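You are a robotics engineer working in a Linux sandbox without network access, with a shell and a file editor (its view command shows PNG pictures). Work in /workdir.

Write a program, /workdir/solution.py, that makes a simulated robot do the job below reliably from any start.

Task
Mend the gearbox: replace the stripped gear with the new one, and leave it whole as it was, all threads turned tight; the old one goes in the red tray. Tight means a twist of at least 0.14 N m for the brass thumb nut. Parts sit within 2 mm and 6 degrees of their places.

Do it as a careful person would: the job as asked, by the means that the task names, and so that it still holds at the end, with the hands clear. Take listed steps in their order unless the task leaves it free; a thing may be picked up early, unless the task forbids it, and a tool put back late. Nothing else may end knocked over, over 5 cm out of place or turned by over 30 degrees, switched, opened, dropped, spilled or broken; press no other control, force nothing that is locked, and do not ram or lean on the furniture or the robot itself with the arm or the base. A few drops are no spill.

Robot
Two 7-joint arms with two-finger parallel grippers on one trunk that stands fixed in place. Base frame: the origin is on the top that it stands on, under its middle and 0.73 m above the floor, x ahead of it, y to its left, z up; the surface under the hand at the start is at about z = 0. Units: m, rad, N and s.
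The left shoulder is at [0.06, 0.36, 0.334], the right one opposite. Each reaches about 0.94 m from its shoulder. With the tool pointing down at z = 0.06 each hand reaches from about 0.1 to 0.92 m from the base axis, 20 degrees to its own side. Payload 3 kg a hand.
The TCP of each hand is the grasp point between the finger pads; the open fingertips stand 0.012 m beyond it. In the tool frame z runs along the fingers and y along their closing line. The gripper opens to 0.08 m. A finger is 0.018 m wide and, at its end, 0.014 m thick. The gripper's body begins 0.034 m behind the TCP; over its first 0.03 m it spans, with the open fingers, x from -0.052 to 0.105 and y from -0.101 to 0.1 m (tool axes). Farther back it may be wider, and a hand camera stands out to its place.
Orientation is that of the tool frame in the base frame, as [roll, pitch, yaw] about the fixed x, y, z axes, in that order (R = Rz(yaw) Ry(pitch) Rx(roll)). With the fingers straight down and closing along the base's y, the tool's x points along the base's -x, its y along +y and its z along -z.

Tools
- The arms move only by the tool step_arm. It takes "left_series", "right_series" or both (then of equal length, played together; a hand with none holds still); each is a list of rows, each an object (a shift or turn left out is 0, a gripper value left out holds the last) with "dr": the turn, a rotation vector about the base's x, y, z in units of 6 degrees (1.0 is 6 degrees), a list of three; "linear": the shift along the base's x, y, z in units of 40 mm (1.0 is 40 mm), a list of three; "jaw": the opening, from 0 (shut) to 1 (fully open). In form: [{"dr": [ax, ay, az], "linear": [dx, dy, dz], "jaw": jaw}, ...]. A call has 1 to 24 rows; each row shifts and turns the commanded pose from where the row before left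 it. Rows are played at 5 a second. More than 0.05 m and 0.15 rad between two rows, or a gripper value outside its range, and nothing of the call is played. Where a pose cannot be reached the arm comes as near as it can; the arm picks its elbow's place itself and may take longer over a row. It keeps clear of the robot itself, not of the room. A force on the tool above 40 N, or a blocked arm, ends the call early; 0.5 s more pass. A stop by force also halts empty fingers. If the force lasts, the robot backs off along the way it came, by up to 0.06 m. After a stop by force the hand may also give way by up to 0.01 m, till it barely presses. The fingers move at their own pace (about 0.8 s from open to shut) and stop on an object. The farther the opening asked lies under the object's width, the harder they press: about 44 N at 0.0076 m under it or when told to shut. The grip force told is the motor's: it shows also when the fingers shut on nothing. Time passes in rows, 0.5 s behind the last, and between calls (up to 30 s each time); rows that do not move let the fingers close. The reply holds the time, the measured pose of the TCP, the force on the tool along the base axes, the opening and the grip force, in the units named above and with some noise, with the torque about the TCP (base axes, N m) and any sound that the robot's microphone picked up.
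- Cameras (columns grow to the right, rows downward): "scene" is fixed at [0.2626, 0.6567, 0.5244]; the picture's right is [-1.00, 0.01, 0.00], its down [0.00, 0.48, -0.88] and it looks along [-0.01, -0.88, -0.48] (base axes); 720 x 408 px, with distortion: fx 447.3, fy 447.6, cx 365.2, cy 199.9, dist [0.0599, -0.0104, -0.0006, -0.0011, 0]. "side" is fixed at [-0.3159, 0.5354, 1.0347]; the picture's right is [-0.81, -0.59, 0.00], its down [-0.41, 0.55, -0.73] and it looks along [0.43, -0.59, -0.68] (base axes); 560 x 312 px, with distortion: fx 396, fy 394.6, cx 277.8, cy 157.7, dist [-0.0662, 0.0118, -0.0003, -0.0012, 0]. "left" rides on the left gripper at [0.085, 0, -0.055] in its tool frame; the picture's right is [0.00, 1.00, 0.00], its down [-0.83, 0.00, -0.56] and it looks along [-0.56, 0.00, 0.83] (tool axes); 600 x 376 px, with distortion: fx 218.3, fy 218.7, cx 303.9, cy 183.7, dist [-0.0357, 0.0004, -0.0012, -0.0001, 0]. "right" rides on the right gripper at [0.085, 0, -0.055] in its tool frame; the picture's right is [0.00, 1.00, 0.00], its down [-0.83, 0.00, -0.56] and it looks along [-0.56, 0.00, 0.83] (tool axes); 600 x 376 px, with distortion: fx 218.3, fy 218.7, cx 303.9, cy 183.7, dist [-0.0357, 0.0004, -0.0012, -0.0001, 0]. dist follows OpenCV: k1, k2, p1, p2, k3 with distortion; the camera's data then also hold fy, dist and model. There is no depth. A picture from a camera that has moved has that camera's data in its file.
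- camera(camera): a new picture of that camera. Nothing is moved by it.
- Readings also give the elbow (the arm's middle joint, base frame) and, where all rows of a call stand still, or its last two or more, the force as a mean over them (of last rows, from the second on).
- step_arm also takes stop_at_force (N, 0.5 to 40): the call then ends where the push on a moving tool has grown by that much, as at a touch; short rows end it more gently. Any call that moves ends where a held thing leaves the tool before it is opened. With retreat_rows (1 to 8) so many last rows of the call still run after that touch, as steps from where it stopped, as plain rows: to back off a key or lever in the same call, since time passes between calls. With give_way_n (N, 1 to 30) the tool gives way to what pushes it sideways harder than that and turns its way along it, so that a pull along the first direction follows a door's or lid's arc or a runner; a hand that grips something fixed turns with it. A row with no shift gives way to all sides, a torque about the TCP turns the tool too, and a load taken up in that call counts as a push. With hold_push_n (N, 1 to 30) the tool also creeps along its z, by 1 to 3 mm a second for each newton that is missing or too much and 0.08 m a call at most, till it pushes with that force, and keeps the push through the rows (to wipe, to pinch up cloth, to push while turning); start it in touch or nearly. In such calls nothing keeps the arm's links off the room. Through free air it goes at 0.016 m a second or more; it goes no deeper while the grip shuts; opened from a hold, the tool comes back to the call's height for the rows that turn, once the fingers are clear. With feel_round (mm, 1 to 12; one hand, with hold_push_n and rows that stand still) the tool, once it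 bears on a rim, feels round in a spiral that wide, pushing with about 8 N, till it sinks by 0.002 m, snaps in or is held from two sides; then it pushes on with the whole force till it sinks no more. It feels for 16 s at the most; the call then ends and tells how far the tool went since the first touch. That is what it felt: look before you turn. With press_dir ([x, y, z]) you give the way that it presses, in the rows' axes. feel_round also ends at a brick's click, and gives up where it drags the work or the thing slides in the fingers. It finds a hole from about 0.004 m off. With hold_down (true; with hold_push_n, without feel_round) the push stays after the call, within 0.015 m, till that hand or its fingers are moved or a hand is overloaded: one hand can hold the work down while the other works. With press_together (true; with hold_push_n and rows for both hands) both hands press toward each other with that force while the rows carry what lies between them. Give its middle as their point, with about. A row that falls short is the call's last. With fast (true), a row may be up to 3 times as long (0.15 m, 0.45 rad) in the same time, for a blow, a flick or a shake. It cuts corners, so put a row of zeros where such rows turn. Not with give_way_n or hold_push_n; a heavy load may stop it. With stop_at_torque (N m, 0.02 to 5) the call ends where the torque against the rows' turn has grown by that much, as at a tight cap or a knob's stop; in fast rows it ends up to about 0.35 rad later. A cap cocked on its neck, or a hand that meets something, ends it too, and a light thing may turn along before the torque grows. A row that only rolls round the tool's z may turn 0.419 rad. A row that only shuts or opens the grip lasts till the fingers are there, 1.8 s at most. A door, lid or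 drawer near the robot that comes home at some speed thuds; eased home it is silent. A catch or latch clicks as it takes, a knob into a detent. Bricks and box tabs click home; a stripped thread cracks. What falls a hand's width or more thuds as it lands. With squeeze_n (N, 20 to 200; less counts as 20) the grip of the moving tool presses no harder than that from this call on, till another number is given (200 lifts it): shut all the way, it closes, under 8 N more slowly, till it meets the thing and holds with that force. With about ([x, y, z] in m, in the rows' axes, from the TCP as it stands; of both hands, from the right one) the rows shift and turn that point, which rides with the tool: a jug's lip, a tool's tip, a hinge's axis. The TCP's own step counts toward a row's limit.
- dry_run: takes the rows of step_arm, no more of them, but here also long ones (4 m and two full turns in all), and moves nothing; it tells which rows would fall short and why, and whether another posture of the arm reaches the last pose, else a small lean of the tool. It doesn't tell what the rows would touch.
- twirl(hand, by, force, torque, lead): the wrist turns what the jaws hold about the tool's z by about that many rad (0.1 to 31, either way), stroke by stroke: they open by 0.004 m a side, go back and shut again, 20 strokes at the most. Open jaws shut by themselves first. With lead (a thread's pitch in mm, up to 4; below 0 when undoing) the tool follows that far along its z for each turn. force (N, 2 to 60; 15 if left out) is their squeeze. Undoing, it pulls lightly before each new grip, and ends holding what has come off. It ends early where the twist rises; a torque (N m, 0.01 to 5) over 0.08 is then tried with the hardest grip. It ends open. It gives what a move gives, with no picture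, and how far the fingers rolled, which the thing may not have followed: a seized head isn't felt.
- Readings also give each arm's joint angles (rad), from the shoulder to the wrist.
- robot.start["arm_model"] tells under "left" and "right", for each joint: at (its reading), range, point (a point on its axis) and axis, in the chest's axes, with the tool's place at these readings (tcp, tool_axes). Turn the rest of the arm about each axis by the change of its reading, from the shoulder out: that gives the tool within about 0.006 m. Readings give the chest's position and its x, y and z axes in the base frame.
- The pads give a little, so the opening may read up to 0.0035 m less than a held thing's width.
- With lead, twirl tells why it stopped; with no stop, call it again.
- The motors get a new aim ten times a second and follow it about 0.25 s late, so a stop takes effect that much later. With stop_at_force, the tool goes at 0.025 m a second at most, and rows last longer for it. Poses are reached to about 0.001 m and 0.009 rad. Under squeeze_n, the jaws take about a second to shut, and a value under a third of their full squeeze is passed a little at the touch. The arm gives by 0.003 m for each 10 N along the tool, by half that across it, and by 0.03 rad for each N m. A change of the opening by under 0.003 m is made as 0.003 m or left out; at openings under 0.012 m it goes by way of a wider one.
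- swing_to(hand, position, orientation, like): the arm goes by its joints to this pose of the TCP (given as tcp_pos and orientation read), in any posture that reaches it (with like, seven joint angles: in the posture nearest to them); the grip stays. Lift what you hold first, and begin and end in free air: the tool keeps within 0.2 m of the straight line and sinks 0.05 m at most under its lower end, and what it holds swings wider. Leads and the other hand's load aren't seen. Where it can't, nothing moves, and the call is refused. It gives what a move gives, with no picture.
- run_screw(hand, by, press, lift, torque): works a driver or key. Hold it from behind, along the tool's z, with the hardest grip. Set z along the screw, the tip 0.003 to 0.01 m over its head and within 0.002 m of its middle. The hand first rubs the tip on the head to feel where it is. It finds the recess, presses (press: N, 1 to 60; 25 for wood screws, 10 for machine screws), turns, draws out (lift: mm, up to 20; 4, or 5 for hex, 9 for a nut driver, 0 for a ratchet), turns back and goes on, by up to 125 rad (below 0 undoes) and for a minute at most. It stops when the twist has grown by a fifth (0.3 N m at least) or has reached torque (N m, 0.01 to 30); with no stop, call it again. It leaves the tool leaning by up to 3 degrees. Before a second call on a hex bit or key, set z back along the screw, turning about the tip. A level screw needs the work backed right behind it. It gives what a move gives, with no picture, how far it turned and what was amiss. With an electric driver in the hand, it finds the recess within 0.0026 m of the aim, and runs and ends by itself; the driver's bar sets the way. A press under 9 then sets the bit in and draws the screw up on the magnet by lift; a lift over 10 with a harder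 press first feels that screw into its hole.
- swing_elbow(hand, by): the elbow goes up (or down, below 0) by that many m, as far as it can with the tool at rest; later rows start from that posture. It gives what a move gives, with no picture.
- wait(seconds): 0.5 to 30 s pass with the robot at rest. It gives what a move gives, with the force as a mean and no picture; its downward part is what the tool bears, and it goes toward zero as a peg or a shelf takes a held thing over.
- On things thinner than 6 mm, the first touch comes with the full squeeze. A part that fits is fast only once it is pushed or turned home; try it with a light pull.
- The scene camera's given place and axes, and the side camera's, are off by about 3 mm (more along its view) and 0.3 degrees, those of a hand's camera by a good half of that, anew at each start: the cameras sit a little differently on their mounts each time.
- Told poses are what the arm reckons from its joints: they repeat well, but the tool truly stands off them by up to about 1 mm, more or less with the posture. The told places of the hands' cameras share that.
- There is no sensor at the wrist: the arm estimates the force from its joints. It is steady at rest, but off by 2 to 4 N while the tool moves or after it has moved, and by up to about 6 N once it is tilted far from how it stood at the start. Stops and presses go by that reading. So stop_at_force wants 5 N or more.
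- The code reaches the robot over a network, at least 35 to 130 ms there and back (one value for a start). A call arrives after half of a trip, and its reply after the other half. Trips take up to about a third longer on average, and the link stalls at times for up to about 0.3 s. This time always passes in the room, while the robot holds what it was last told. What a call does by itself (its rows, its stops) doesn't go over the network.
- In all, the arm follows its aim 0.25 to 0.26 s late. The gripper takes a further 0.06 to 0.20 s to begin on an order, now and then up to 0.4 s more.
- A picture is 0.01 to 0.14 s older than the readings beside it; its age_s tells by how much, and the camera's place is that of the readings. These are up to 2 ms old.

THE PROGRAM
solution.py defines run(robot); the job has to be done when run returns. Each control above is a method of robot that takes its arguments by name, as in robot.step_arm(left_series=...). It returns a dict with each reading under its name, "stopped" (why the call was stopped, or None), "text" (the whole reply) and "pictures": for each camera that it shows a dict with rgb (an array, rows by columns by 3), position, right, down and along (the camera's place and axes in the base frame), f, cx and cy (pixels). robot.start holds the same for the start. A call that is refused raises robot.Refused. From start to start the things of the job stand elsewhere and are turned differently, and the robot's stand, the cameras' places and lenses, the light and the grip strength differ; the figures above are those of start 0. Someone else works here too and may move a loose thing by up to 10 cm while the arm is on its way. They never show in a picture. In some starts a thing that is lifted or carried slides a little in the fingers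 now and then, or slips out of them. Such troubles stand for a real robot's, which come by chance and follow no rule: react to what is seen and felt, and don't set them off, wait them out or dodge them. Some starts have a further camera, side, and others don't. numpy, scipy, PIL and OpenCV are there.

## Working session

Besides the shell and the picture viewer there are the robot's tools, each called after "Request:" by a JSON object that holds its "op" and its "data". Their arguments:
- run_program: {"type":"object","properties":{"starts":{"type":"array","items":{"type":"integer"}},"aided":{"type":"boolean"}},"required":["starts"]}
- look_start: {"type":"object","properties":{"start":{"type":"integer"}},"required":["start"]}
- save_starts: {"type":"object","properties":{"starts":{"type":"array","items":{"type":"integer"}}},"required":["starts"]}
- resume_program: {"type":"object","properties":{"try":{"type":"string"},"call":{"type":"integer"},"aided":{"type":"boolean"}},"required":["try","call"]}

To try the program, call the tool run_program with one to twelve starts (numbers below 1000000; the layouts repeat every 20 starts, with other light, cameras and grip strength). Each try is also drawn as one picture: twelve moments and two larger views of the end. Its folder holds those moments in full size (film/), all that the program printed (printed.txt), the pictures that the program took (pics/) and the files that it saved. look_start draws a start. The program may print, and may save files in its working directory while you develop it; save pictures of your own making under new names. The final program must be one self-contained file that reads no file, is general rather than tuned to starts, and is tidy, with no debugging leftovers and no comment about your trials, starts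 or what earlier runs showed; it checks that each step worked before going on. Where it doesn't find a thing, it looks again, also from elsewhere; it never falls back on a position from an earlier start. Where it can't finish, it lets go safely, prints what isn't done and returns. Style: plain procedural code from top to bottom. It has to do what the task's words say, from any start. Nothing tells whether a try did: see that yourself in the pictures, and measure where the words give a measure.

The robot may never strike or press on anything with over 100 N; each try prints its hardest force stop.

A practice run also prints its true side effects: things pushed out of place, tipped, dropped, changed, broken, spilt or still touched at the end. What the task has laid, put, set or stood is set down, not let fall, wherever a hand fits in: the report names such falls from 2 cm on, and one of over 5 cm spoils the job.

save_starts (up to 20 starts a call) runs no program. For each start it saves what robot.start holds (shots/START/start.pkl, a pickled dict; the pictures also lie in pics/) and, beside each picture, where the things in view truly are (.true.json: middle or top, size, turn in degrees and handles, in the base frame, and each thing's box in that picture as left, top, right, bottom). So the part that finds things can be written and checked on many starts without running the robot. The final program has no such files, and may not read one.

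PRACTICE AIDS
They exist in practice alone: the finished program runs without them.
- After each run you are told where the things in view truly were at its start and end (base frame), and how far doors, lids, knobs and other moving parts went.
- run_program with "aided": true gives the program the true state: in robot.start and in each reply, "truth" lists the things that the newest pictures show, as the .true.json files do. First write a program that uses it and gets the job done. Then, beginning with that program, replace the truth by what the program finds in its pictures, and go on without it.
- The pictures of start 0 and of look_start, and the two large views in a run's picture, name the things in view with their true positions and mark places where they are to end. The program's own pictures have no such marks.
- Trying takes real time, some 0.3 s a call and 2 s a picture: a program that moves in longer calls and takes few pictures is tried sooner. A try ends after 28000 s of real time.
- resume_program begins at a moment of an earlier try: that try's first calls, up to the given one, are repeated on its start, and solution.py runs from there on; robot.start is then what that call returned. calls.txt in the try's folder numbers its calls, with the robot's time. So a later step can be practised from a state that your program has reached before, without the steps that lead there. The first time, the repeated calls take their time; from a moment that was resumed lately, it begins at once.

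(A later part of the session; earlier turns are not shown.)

View /tmp/a.png

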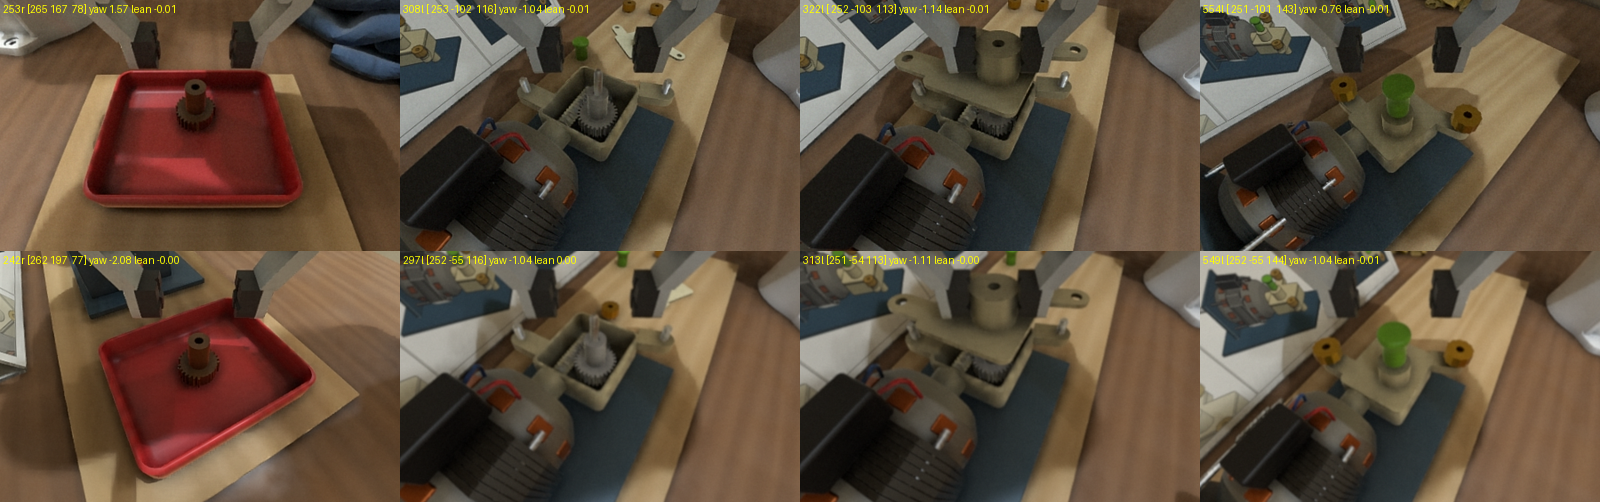

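Request:
{"op": "run_program", "data": {"starts": [810,811,812,813,814,815,816,817,818,819]}}

```text
start 810: the program ran to its end; ended at 964 s after 608 calls; force stops 0; side effects: none; picture: runs/072_start810/film.png
truly, at the start (base frame, m): gear middle [0.262, -0.225, 0.025], turned 142.0 degrees; gearbox lid middle [0.263, -0.064, 0.076], turned -90.0 degrees; brass thumb nut middle [0.309, -0.041, 0.076], turned -90.0 degrees; brass thumb nut middle [0.217, -0.093, 0.076], turned -90.0 degrees; swing knob middle [0.253, -0.053, 0.104], turned -90.0 degrees; scrap top [0.263, 0.202, 0.013], turned -90.0 degrees; gearbox leaflet middle [0.494, -0.054, 0.133], turned -95.0 degrees; yellow t-shirt middle [0.479, -0.453, 0.035], its own corners (two of the hem, then the upper outer ends) [[0.56, -0.458, 0.002], [0.484, -0.476, 0.001], [0.463, -0.355, 0.001], [0.54, -0.526, 0.003]], the middle of its top edge [0.387, -0.4, 0.002], 17% lying open; blue shorts middle [0.502, 0.333, 0.033], its own corners (two of the hem, then the upper outer ends) [[0.554, 0.324, 0.001], [0.549, 0.441, 0.001], [0.441, 0.455, 0.003], [0.414, 0.306, 0.003]], the middle of its top edge [0.486, 0.411, 0.001], 18% lying open; motor on its stand middle [0.26, 0.001, 0.061], turned -90.0 degrees; red tray middle [0.263, 0.202, 0.02], turned -90.0 degrees
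truly, at the end (base frame, m): gear middle [0.252, -0.052, 0.067], turned -163.0 degrees; gearbox lid middle [0.262, -0.063, 0.076], turned -91.0 degrees; brass thumb nut middle [0.308, -0.04, 0.076], turned -17.0 degrees; brass thumb nut middle [0.215, -0.091, 0.076], turned 158.0 degrees; swing knob middle [0.251, -0.051, 0.104], turned -91.0 degrees; stripped gear middle [0.263, 0.197, 0.029], turned 38.0 degrees; scrap top [0.263, 0.203, 0.013], turned -90.0 degrees
Setback: the first nut is not where it was seen.
Setback: the first nut slipped out of the fingers.
Setback: the first nut slipped out of the fingers.
The gearbox is mended, and the old gear is in the red tray.

start 811: the program ran to its end; ended at 782 s after 500 calls; force stops 0; side effects: none; picture: runs/072_start811/film.png
truly, at the start (base frame, m): gear middle [0.324, -0.302, 0.025], turned -53.0 degrees; gearbox lid middle [0.263, -0.064, 0.076], turned -90.0 degrees; brass thumb nut middle [0.309, -0.041, 0.076], turned -90.0 degrees; brass thumb nut middle [0.217, -0.093, 0.076], turned -90.0 degrees; swing knob middle [0.253, -0.053, 0.104], turned -90.0 degrees; scrap top [0.263, 0.202, 0.013], turned -90.0 degrees; yellow t-shirt middle [0.479, -0.453, 0.035], its own corners (two of the hem, then the upper outer ends) [[0.56, -0.458, 0.002], [0.484, -0.476, 0.001], [0.463, -0.355, 0.001], [0.54, -0.526, 0.003]], the middle of its top edge [0.387, -0.4, 0.002], 17% lying open; gearbox leaflet middle [0.488, -0.069, 0.133], turned -90.0 degrees; blue shorts middle [0.502, 0.333, 0.033], its own corners (two of the hem, then the upper outer ends) [[0.554, 0.324, 0.001], [0.549, 0.441, 0.001], [0.441, 0.455, 0.003], [0.414, 0.306, 0.003]], the middle of its top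 edge [0.486, 0.411, 0.001], 18% lying open; motor on its stand middle [0.26, 0.001, 0.061], turned -90.0 degrees; red tray middle [0.263, 0.202, 0.02], turned -90.0 degrees
truly, at the end (base frame, m): gear middle [0.253, -0.054, 0.067], turned -84.0 degrees; gearbox lid middle [0.263, -0.066, 0.076], turned -90.0 degrees; brass thumb nut middle [0.31, -0.043, 0.076], turned -97.0 degrees; brass thumb nut middle [0.217, -0.095, 0.076], turned 69.0 degrees; swing knob middle [0.254, -0.055, 0.104], turned -90.0 degrees; stripped gear middle [0.261, 0.198, 0.029], turned 39.0 degrees; scrap top [0.264, 0.201, 0.013], turned -90.0 degrees
The gearbox is mended, and the old gear is in the red tray.

start 812: the program ran to its end; ended at 774 s after 496 calls; force stops 0; side effects: none; picture: runs/072_start812/film.png
truly, at the start (base frame, m): gear middle [0.26, -0.207, 0.025], turned -97.0 degrees; gearbox lid middle [0.263, 0.036, 0.076], turned -90.0 degrees; brass thumb nut middle [0.309, 0.059, 0.076], turned -90.0 degrees; brass thumb nut middle [0.217, 0.007, 0.076], turned -90.0 degrees; swing knob middle [0.253, 0.047, 0.104], turned -90.0 degrees; scrap top [0.263, 0.302, 0.013], turned -90.0 degrees; gearbox leaflet middle [0.509, 0.014, 0.133], turned -95.0 degrees; blue shorts middle [0.502, 0.433, 0.033], its own corners (two of the hem, then the upper outer ends) [[0.554, 0.424, 0.001], [0.549, 0.541, 0.001], [0.441, 0.556, 0.003], [0.414, 0.406, 0.003]], the middle of its top edge [0.485, 0.511, 0.001], 18% lying open; yellow t-shirt middle [0.479, -0.353, 0.035], its own corners (two of the hem, then the upper outer ends) [[0.56, -0.357, 0.002], [0.484, -0.376, 0.001], [0.463, -0.255, 0.001], [0.54, -0.426, 0.003]], the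 middle of its top edge [0.388, -0.3, 0.002], 17% lying open; repair board middle [0.263, 0.042, 0.005], turned -90.0 degrees; motor on its stand middle [0.26, 0.101, 0.061], turned -90.0 degrees
truly, at the end (base frame, m): gear middle [0.255, 0.048, 0.067], turned -129.0 degrees; gearbox lid middle [0.264, 0.037, 0.076], turned -90.0 degrees; brass thumb nut middle [0.31, 0.06, 0.076], turned 148.0 degrees; brass thumb nut middle [0.219, 0.008, 0.076], turned 162.0 degrees; swing knob middle [0.254, 0.048, 0.104], turned -89.0 degrees; stripped gear middle [0.262, 0.305, 0.029], turned 27.0 degrees; scrap top [0.264, 0.303, 0.013], turned -90.0 degrees
The gearbox is mended, and the old gear is in the red tray.

start 813: the program ran to its end; ended at 783 s after 501 calls; force stops 0; side effects: none; picture: runs/072_start813/film.png
truly, at the start (base frame, m): gear middle [0.233, -0.178, 0.025], turned -141.0 degrees; gearbox lid middle [0.263, -0.064, 0.076], turned -90.0 degrees; brass thumb nut middle [0.309, -0.041, 0.076], turned -90.0 degrees; brass thumb nut middle [0.217, -0.093, 0.076], turned -90.0 degrees; swing knob middle [0.253, -0.053, 0.104], turned -90.0 degrees; scrap top [0.263, 0.202, 0.013], turned -90.0 degrees; yellow t-shirt middle [0.479, -0.453, 0.035], its own corners (two of the hem, then the upper outer ends) [[0.56, -0.458, 0.002], [0.484, -0.476, 0.001], [0.463, -0.355, 0.001], [0.54, -0.526, 0.003]], the middle of its top edge [0.387, -0.4, 0.002], 17% lying open; blue shorts middle [0.502, 0.333, 0.033], its own corners (two of the hem, then the upper outer ends) [[0.554, 0.324, 0.001], [0.549, 0.441, 0.001], [0.441, 0.455, 0.003], [0.414, 0.306, 0.003]], the middle of its top edge [0.486, 0.411, 0.001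], 18% lying open; gearbox leaflet middle [0.483, -0.122, 0.133], turned -92.0 degrees; red tray middle [0.263, 0.202, 0.02], turned -90.0 degrees; motor on its stand middle [0.26, 0.001, 0.061], turned -90.0 degrees
truly, at the end (base frame, m): gear middle [0.252, -0.055, 0.067], turned -74.0 degrees; gearbox lid middle [0.262, -0.066, 0.076], turned -91.0 degrees; brass thumb nut middle [0.308, -0.043, 0.076], turned -103.0 degrees; brass thumb nut middle [0.215, -0.094, 0.076], turned 154.0 degrees; swing knob middle [0.252, -0.055, 0.104], turned -91.0 degrees; stripped gear middle [0.263, 0.2, 0.029], turned 39.0 degrees; scrap top [0.263, 0.201, 0.013], turned -90.0 degrees
The gearbox is mended, and the old gear is in the red tray.

start 814: the program ran to its end; ended at 740 s after 499 calls; force stops 0; side effects: none; picture: runs/072_start814/film.png
truly, at the start (base frame, m): gear middle [0.193, -0.184, 0.025], turned -115.0 degrees; gearbox lid middle [0.263, -0.014, 0.076], turned -90.0 degrees; brass thumb nut middle [0.309, 0.009, 0.076], turned -90.0 degrees; brass thumb nut middle [0.217, -0.043, 0.076], turned -90.0 degrees; swing knob middle [0.253, -0.003, 0.104], turned -90.0 degrees; scrap top [0.263, 0.252, 0.013], turned -90.0 degrees; blue shorts middle [0.502, 0.383, 0.033], its own corners (two of the hem, then the upper outer ends) [[0.554, 0.374, 0.001], [0.549, 0.491, 0.001], [0.441, 0.506, 0.003], [0.414, 0.356, 0.003]], the middle of its top edge [0.485, 0.461, 0.001], 18% lying open; gearbox leaflet middle [0.502, -0.063, 0.133], turned -84.0 degrees; yellow t-shirt middle [0.479, -0.403, 0.035], its own corners (two of the hem, then the upper outer ends) [[0.56, -0.407, 0.002], [0.484, -0.426, 0.001], [0.463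, -0.305, 0.001], [0.54, -0.476, 0.003]], the middle of its top edge [0.388, -0.35, 0.002], 17% lying open; red tray middle [0.263, 0.252, 0.02], turned -90.0 degrees; motor on its stand middle [0.26, 0.051, 0.061], turned -90.0 degrees
truly, at the end (base frame, m): gear middle [0.253, -0.005, 0.067], turned -54.0 degrees; gearbox lid middle [0.264, -0.016, 0.076], turned -90.0 degrees; brass thumb nut middle [0.309, 0.007, 0.076], turned -6.0 degrees; brass thumb nut middle [0.217, -0.044, 0.076], turned 161.0 degrees; swing knob middle [0.253, -0.005, 0.104], turned -90.0 degrees; stripped gear middle [0.263, 0.247, 0.029], turned 43.0 degrees; scrap top [0.263, 0.251, 0.013], turned -90.0 degrees
The gearbox is mended, and the old gear is in the red tray.

start 815: the program ran to its end; ended at 796 s after 509 calls; force stops 0; side effects: none; picture: runs/072_start815/film.png
truly, at the start (base frame, m): gear middle [0.332, -0.188, 0.025], turned -168.0 degrees; gearbox lid middle [0.263, 0.036, 0.076], turned -90.0 degrees; brass thumb nut middle [0.309, 0.059, 0.076], turned -90.0 degrees; brass thumb nut middle [0.217, 0.007, 0.076], turned -90.0 degrees; swing knob middle [0.253, 0.047, 0.104], turned -90.0 degrees; scrap top [0.263, 0.302, 0.013], turned -90.0 degrees; gearbox leaflet middle [0.508, 0.005, 0.133], turned -93.0 degrees; blue shorts middle [0.502, 0.433, 0.033], its own corners (two of the hem, then the upper outer ends) [[0.554, 0.424, 0.001], [0.549, 0.541, 0.001], [0.441, 0.555, 0.003], [0.414, 0.406, 0.003]], the middle of its top edge [0.486, 0.511, 0.001], 18% lying open; red tray middle [0.263, 0.302, 0.02], turned -90.0 degrees; motor on its stand middle [0.26, 0.101, 0.061], turned -90.0 degrees; yellow t-shirt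 middle [0.479, -0.353, 0.035], its own corners (two of the hem, then the upper outer ends) [[0.56, -0.358, 0.002], [0.484, -0.376, 0.001], [0.463, -0.255, 0.001], [0.54, -0.426, 0.003]], the middle of its top edge [0.387, -0.3, 0.002], 17% lying open; repair board middle [0.263, 0.042, 0.005], turned -90.0 degrees
truly, at the end (base frame, m): gear middle [0.252, 0.044, 0.067], turned 150.0 degrees; gearbox lid middle [0.262, 0.033, 0.076], turned -90.0 degrees; brass thumb nut middle [0.308, 0.057, 0.076], turned 167.0 degrees; brass thumb nut middle [0.216, 0.005, 0.076], turned 160.0 degrees; swing knob middle [0.252, 0.045, 0.104], turned -91.0 degrees; stripped gear middle [0.265, 0.305, 0.029], turned 40.0 degrees; scrap top [0.263, 0.301, 0.013], turned -90.0 degrees
The gearbox is mended, and the old gear is in the red tray.

start 816: the program ran to its end; ended at 883 s after 574 calls; force stops 0; side effects: none; picture: runs/072_start816/film.png
truly, at the start (base frame, m): gear middle [0.238, -0.242, 0.025], turned 99.0 degrees; gearbox lid middle [0.263, -0.064, 0.076], turned -90.0 degrees; brass thumb nut middle [0.309, -0.041, 0.076], turned -90.0 degrees; brass thumb nut middle [0.217, -0.093, 0.076], turned -90.0 degrees; swing knob middle [0.253, -0.053, 0.104], turned -90.0 degrees; scrap top [0.263, 0.202, 0.013], turned -90.0 degrees; gearbox leaflet middle [0.518, -0.095, 0.133], turned -92.0 degrees; yellow t-shirt middle [0.479, -0.453, 0.035], its own corners (two of the hem, then the upper outer ends) [[0.56, -0.458, 0.002], [0.484, -0.476, 0.001], [0.463, -0.355, 0.001], [0.54, -0.526, 0.003]], the middle of its top edge [0.387, -0.4, 0.002], 17% lying open; blue shorts middle [0.502, 0.333, 0.033], its own corners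 (two of the hem, then the upper outer ends) [[0.554, 0.324, 0.001], [0.549, 0.441, 0.001], [0.441, 0.455, 0.003], [0.414, 0.306, 0.003]], the middle of its top edge [0.486, 0.411, 0.001], 18% lying open; motor on its stand middle [0.26, 0.001, 0.061], turned -90.0 degrees; red tray middle [0.263, 0.202, 0.02], turned -90.0 degrees; repair board middle [0.263, -0.058, 0.005], turned -90.0 degrees
truly, at the end (base frame, m): gear middle [0.25, -0.054, 0.067], turned 156.0 degrees; gearbox lid middle [0.259, -0.066, 0.076], turned -91.0 degrees; brass thumb nut middle [0.306, -0.043, 0.076], turned -98.0 degrees; brass thumb nut middle [0.213, -0.094, 0.076], turned 154.0 degrees; swing knob middle [0.25, -0.054, 0.104], turned -90.0 degrees; stripped gear middle [0.263, 0.2, 0.029], turned 32.0 degrees; scrap top [0.262, 0.201, 0.013], turned -90.0 degrees
Setback: the second nut slipped out of the fingers.
The gearbox is mended, and the old gear is in the red tray.

start 817: the program ran to its end; ended at 1005 s after 660 calls; force stops 0; side effects: none; picture: runs/072_start817/film.png
truly, at the start (base frame, m): gear middle [0.337, -0.3, 0.025], turned 95.0 degrees; gearbox lid middle [0.263, -0.064, 0.076], turned -90.0 degrees; brass thumb nut middle [0.309, -0.041, 0.076], turned -90.0 degrees; brass thumb nut middle [0.217, -0.093, 0.076], turned -90.0 degrees; swing knob middle [0.253, -0.053, 0.104], turned -90.0 degrees; scrap top [0.263, 0.202, 0.013], turned -90.0 degrees; gearbox leaflet middle [0.51, -0.105, 0.133], turned -89.0 degrees; yellow t-shirt middle [0.479, -0.453, 0.035], its own corners (two of the hem, then the upper outer ends) [[0.56, -0.458, 0.002], [0.484, -0.476, 0.001], [0.463, -0.355, 0.001], [0.54, -0.526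, 0.003]], the middle of its top edge [0.387, -0.4, 0.002], 17% lying open; blue shorts middle [0.502, 0.333, 0.033], its own corners (two of the hem, then the upper outer ends) [[0.554, 0.324, 0.001], [0.549, 0.441, 0.001], [0.441, 0.455, 0.003], [0.414, 0.306, 0.003]], the middle of its top edge [0.486, 0.411, 0.001], 18% lying open; motor on its stand middle [0.26, 0.001, 0.061], turned -90.0 degrees; red tray middle [0.263, 0.202, 0.02], turned -90.0 degrees
truly, at the end (base frame, m): gear middle [0.253, -0.052, 0.067], turned 51.0 degrees; gearbox lid middle [0.263, -0.063, 0.076], turned -90.0 degrees; brass thumb nut middle [0.309, -0.04, 0.076], turned -144.0 degrees; brass thumb nut middle [0.217, -0.092, 0.076], turned -131.0 degrees; swing knob middle [0.253, -0.052, 0.104], turned -90.0 degrees; stripped gear middle [0.265, 0.197, 0.029], turned 36.0 degrees; scrap top [0.263, 0.203, 0.013], turned -90.0 degrees
Setback: the first nut slipped out of the fingers.
Setback: the second nut slipped out of the fingers.
The gearbox is mended, and the old gear is in the red tray.

start 818: the program ran to its end; ended at 794 s after 511 calls; force stops 0; side effects: none; picture: runs/072_start818/film.png
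truly, at the start (base frame, m): gear middle [0.335, -0.161, 0.025], turned 75.0 degrees; gearbox lid middle [0.263, -0.064, 0.076], turned -90.0 degrees; brass thumb nut middle [0.309, -0.041, 0.076], turned -90.0 degrees; brass thumb nut middle [0.217, -0.093, 0.076], turned -90.0 degrees; swing knob middle [0.253, -0.053, 0.104], turned -90.0 degrees; scrap top [0.263, 0.202, 0.013], turned -90.0 degrees; yellow t-shirt middle [0.479, -0.453, 0.035], its own corners (two of the hem, then the upper outer ends) [[0.56, -0.457, 0.002], [0.484, -0.476, 0.001], [0.463, -0.355, 0.001], [0.54, -0.526, 0.003]], the middle of its top edge [0.388, -0.4, 0.002], 17% lying open; gearbox leaflet middle [0.496, -0.082, 0.133], turned -85.0 degrees; blue shorts middle [0.502, 0.333, 0.033], its own corners (two of the hem, then the upper outer ends) [[0.554, 0.324, 0.001], [0.549, 0.441, 0.001], [0.441, 0.456, 0.003], [0.414, 0.306, 0.003]], the middle of its top edge [0.485, 0.411, 0.001], 18% lying open; red tray middle [0.263, 0.202, 0.02], turned -90.0 degrees; motor on its stand middle [0.26, 0.001, 0.061], turned -90.0 degrees
truly, at the end (base frame, m): gear middle [0.251, -0.052, 0.067], turned 32.0 degrees; gearbox lid middle [0.261, -0.063, 0.076], turned -91.0 degrees; brass thumb nut middle [0.307, -0.04, 0.076], turned -100.0 degrees; brass thumb nut middle [0.214, -0.091, 0.076], turned 154.0 degrees; swing knob middle [0.251, -0.052, 0.104], turned -91.0 degrees; stripped gear middle [0.265, 0.199, 0.029], turned 36.0 degrees; scrap top [0.263, 0.202, 0.013], turned -90.0 degrees
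The gearbox is mended, and the old gear is in the red tray.

start 819: the program ran to its end; ended at 813 s after 524 calls; force stops 0; side effects: none; picture: runs/072_start819/film.png
truly, at the start (base frame, m): gear middle [0.24, -0.204, 0.025], turned -109.0 degrees; gearbox lid middle [0.263, -0.064, 0.076], turned -90.0 degrees; brass thumb nut middle [0.309, -0.041, 0.076], turned -90.0 degrees; brass thumb nut middle [0.217, -0.093, 0.076], turned -90.0 degrees; swing knob middle [0.253, -0.053, 0.104], turned -90.0 degrees; scrap top [0.263, 0.202, 0.013], turned -90.0 degrees; gearbox leaflet middle [0.516, -0.056, 0.133], turned -89.0 degrees; blue shorts middle [0.502, 0.333, 0.033], its own corners (two of the hem, then the upper outer ends) [[0.554, 0.324, 0.001], [0.549, 0.441, 0.001], [0.441, 0.455, 0.003], [0.414, 0.306, 0.003]], the middle of its top edge [0.486, 0.411, 0.001], 18% lying open; yellow t-shirt middle [0.479, -0.453, 0.035], its own corners (two of the hem, then the upper outer ends) [[0.56, -0.458, 0.002], [0.484, -0.476, 0.001], [0.463, -0.355, 0.001], [0.54, -0.526, 0.003]], the middle of its top edge [0.387, -0.4, 0.002], 17% lying open; motor on its stand middle [0.26, 0.001, 0.061], turned -90.0 degrees; red tray middle [0.263, 0.202, 0.02], turned -90.0 degrees
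truly, at the end (base frame, m): gear middle [0.25, -0.054, 0.067], turned -52.0 degrees; gearbox lid middle [0.26, -0.065, 0.076], turned -92.0 degrees; brass thumb nut middle [0.306, -0.042, 0.076], turned -97.0 degrees; brass thumb nut middle [0.214, -0.093, 0.076], turned -10.0 degrees; swing knob middle [0.25, -0.053, 0.104], turned -91.0 degrees; stripped gear middle [0.264, 0.199, 0.029], turned 32.0 degrees; scrap top [0.262, 0.201, 0.013], turned -90.0 degrees
The gearbox is mended, and the old gear is in the red tray.
```

```bash
cd /workdir; cmp solution.py runs/072_start819/solution.py && cmp solution.py runs/071_start800/solution.py && echo same; grep -n "^import\|^from\|print(" solution.py; grep -ac slipped runs/07[12]_*/printed.txt | grep -v ":0"; python3 - <<'E'
import ast,re
s=open('/workdir/solution.py').read()
for n in ast.parse(s).body:
    names=[n.name] if isinstance(n,(ast.FunctionDef,ast.ClassDef)) else [t.id for t in getattr(n,'targets',[]) if isinstance(t,ast.Name)]
    for k in names:
        if len(re.findall(r'\b'+k+r'\b',s))<2: print('unused',k)
E
```

```text
same
6:from itertools import product
7:from types import SimpleNamespace
9:import cv2
10:import numpy as np
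11:from scipy.ndimage import distance_transform_edt, uniform_filter1d
12:from scipy.spatial.transform import Rotation
1813:            print(f"Setback: {reason}.")
1832:            print("Not done: " + "; ".join(words for _, _, words in STEPS[number:]) + ".")
1835:        print("The gearbox is mended, and the old gear is in the red tray.")
runs/071_start809/printed.txt:2
runs/072_start810/printed.txt:2
runs/072_start816/printed.txt:1
runs/072_start817/printed.txt:2
```

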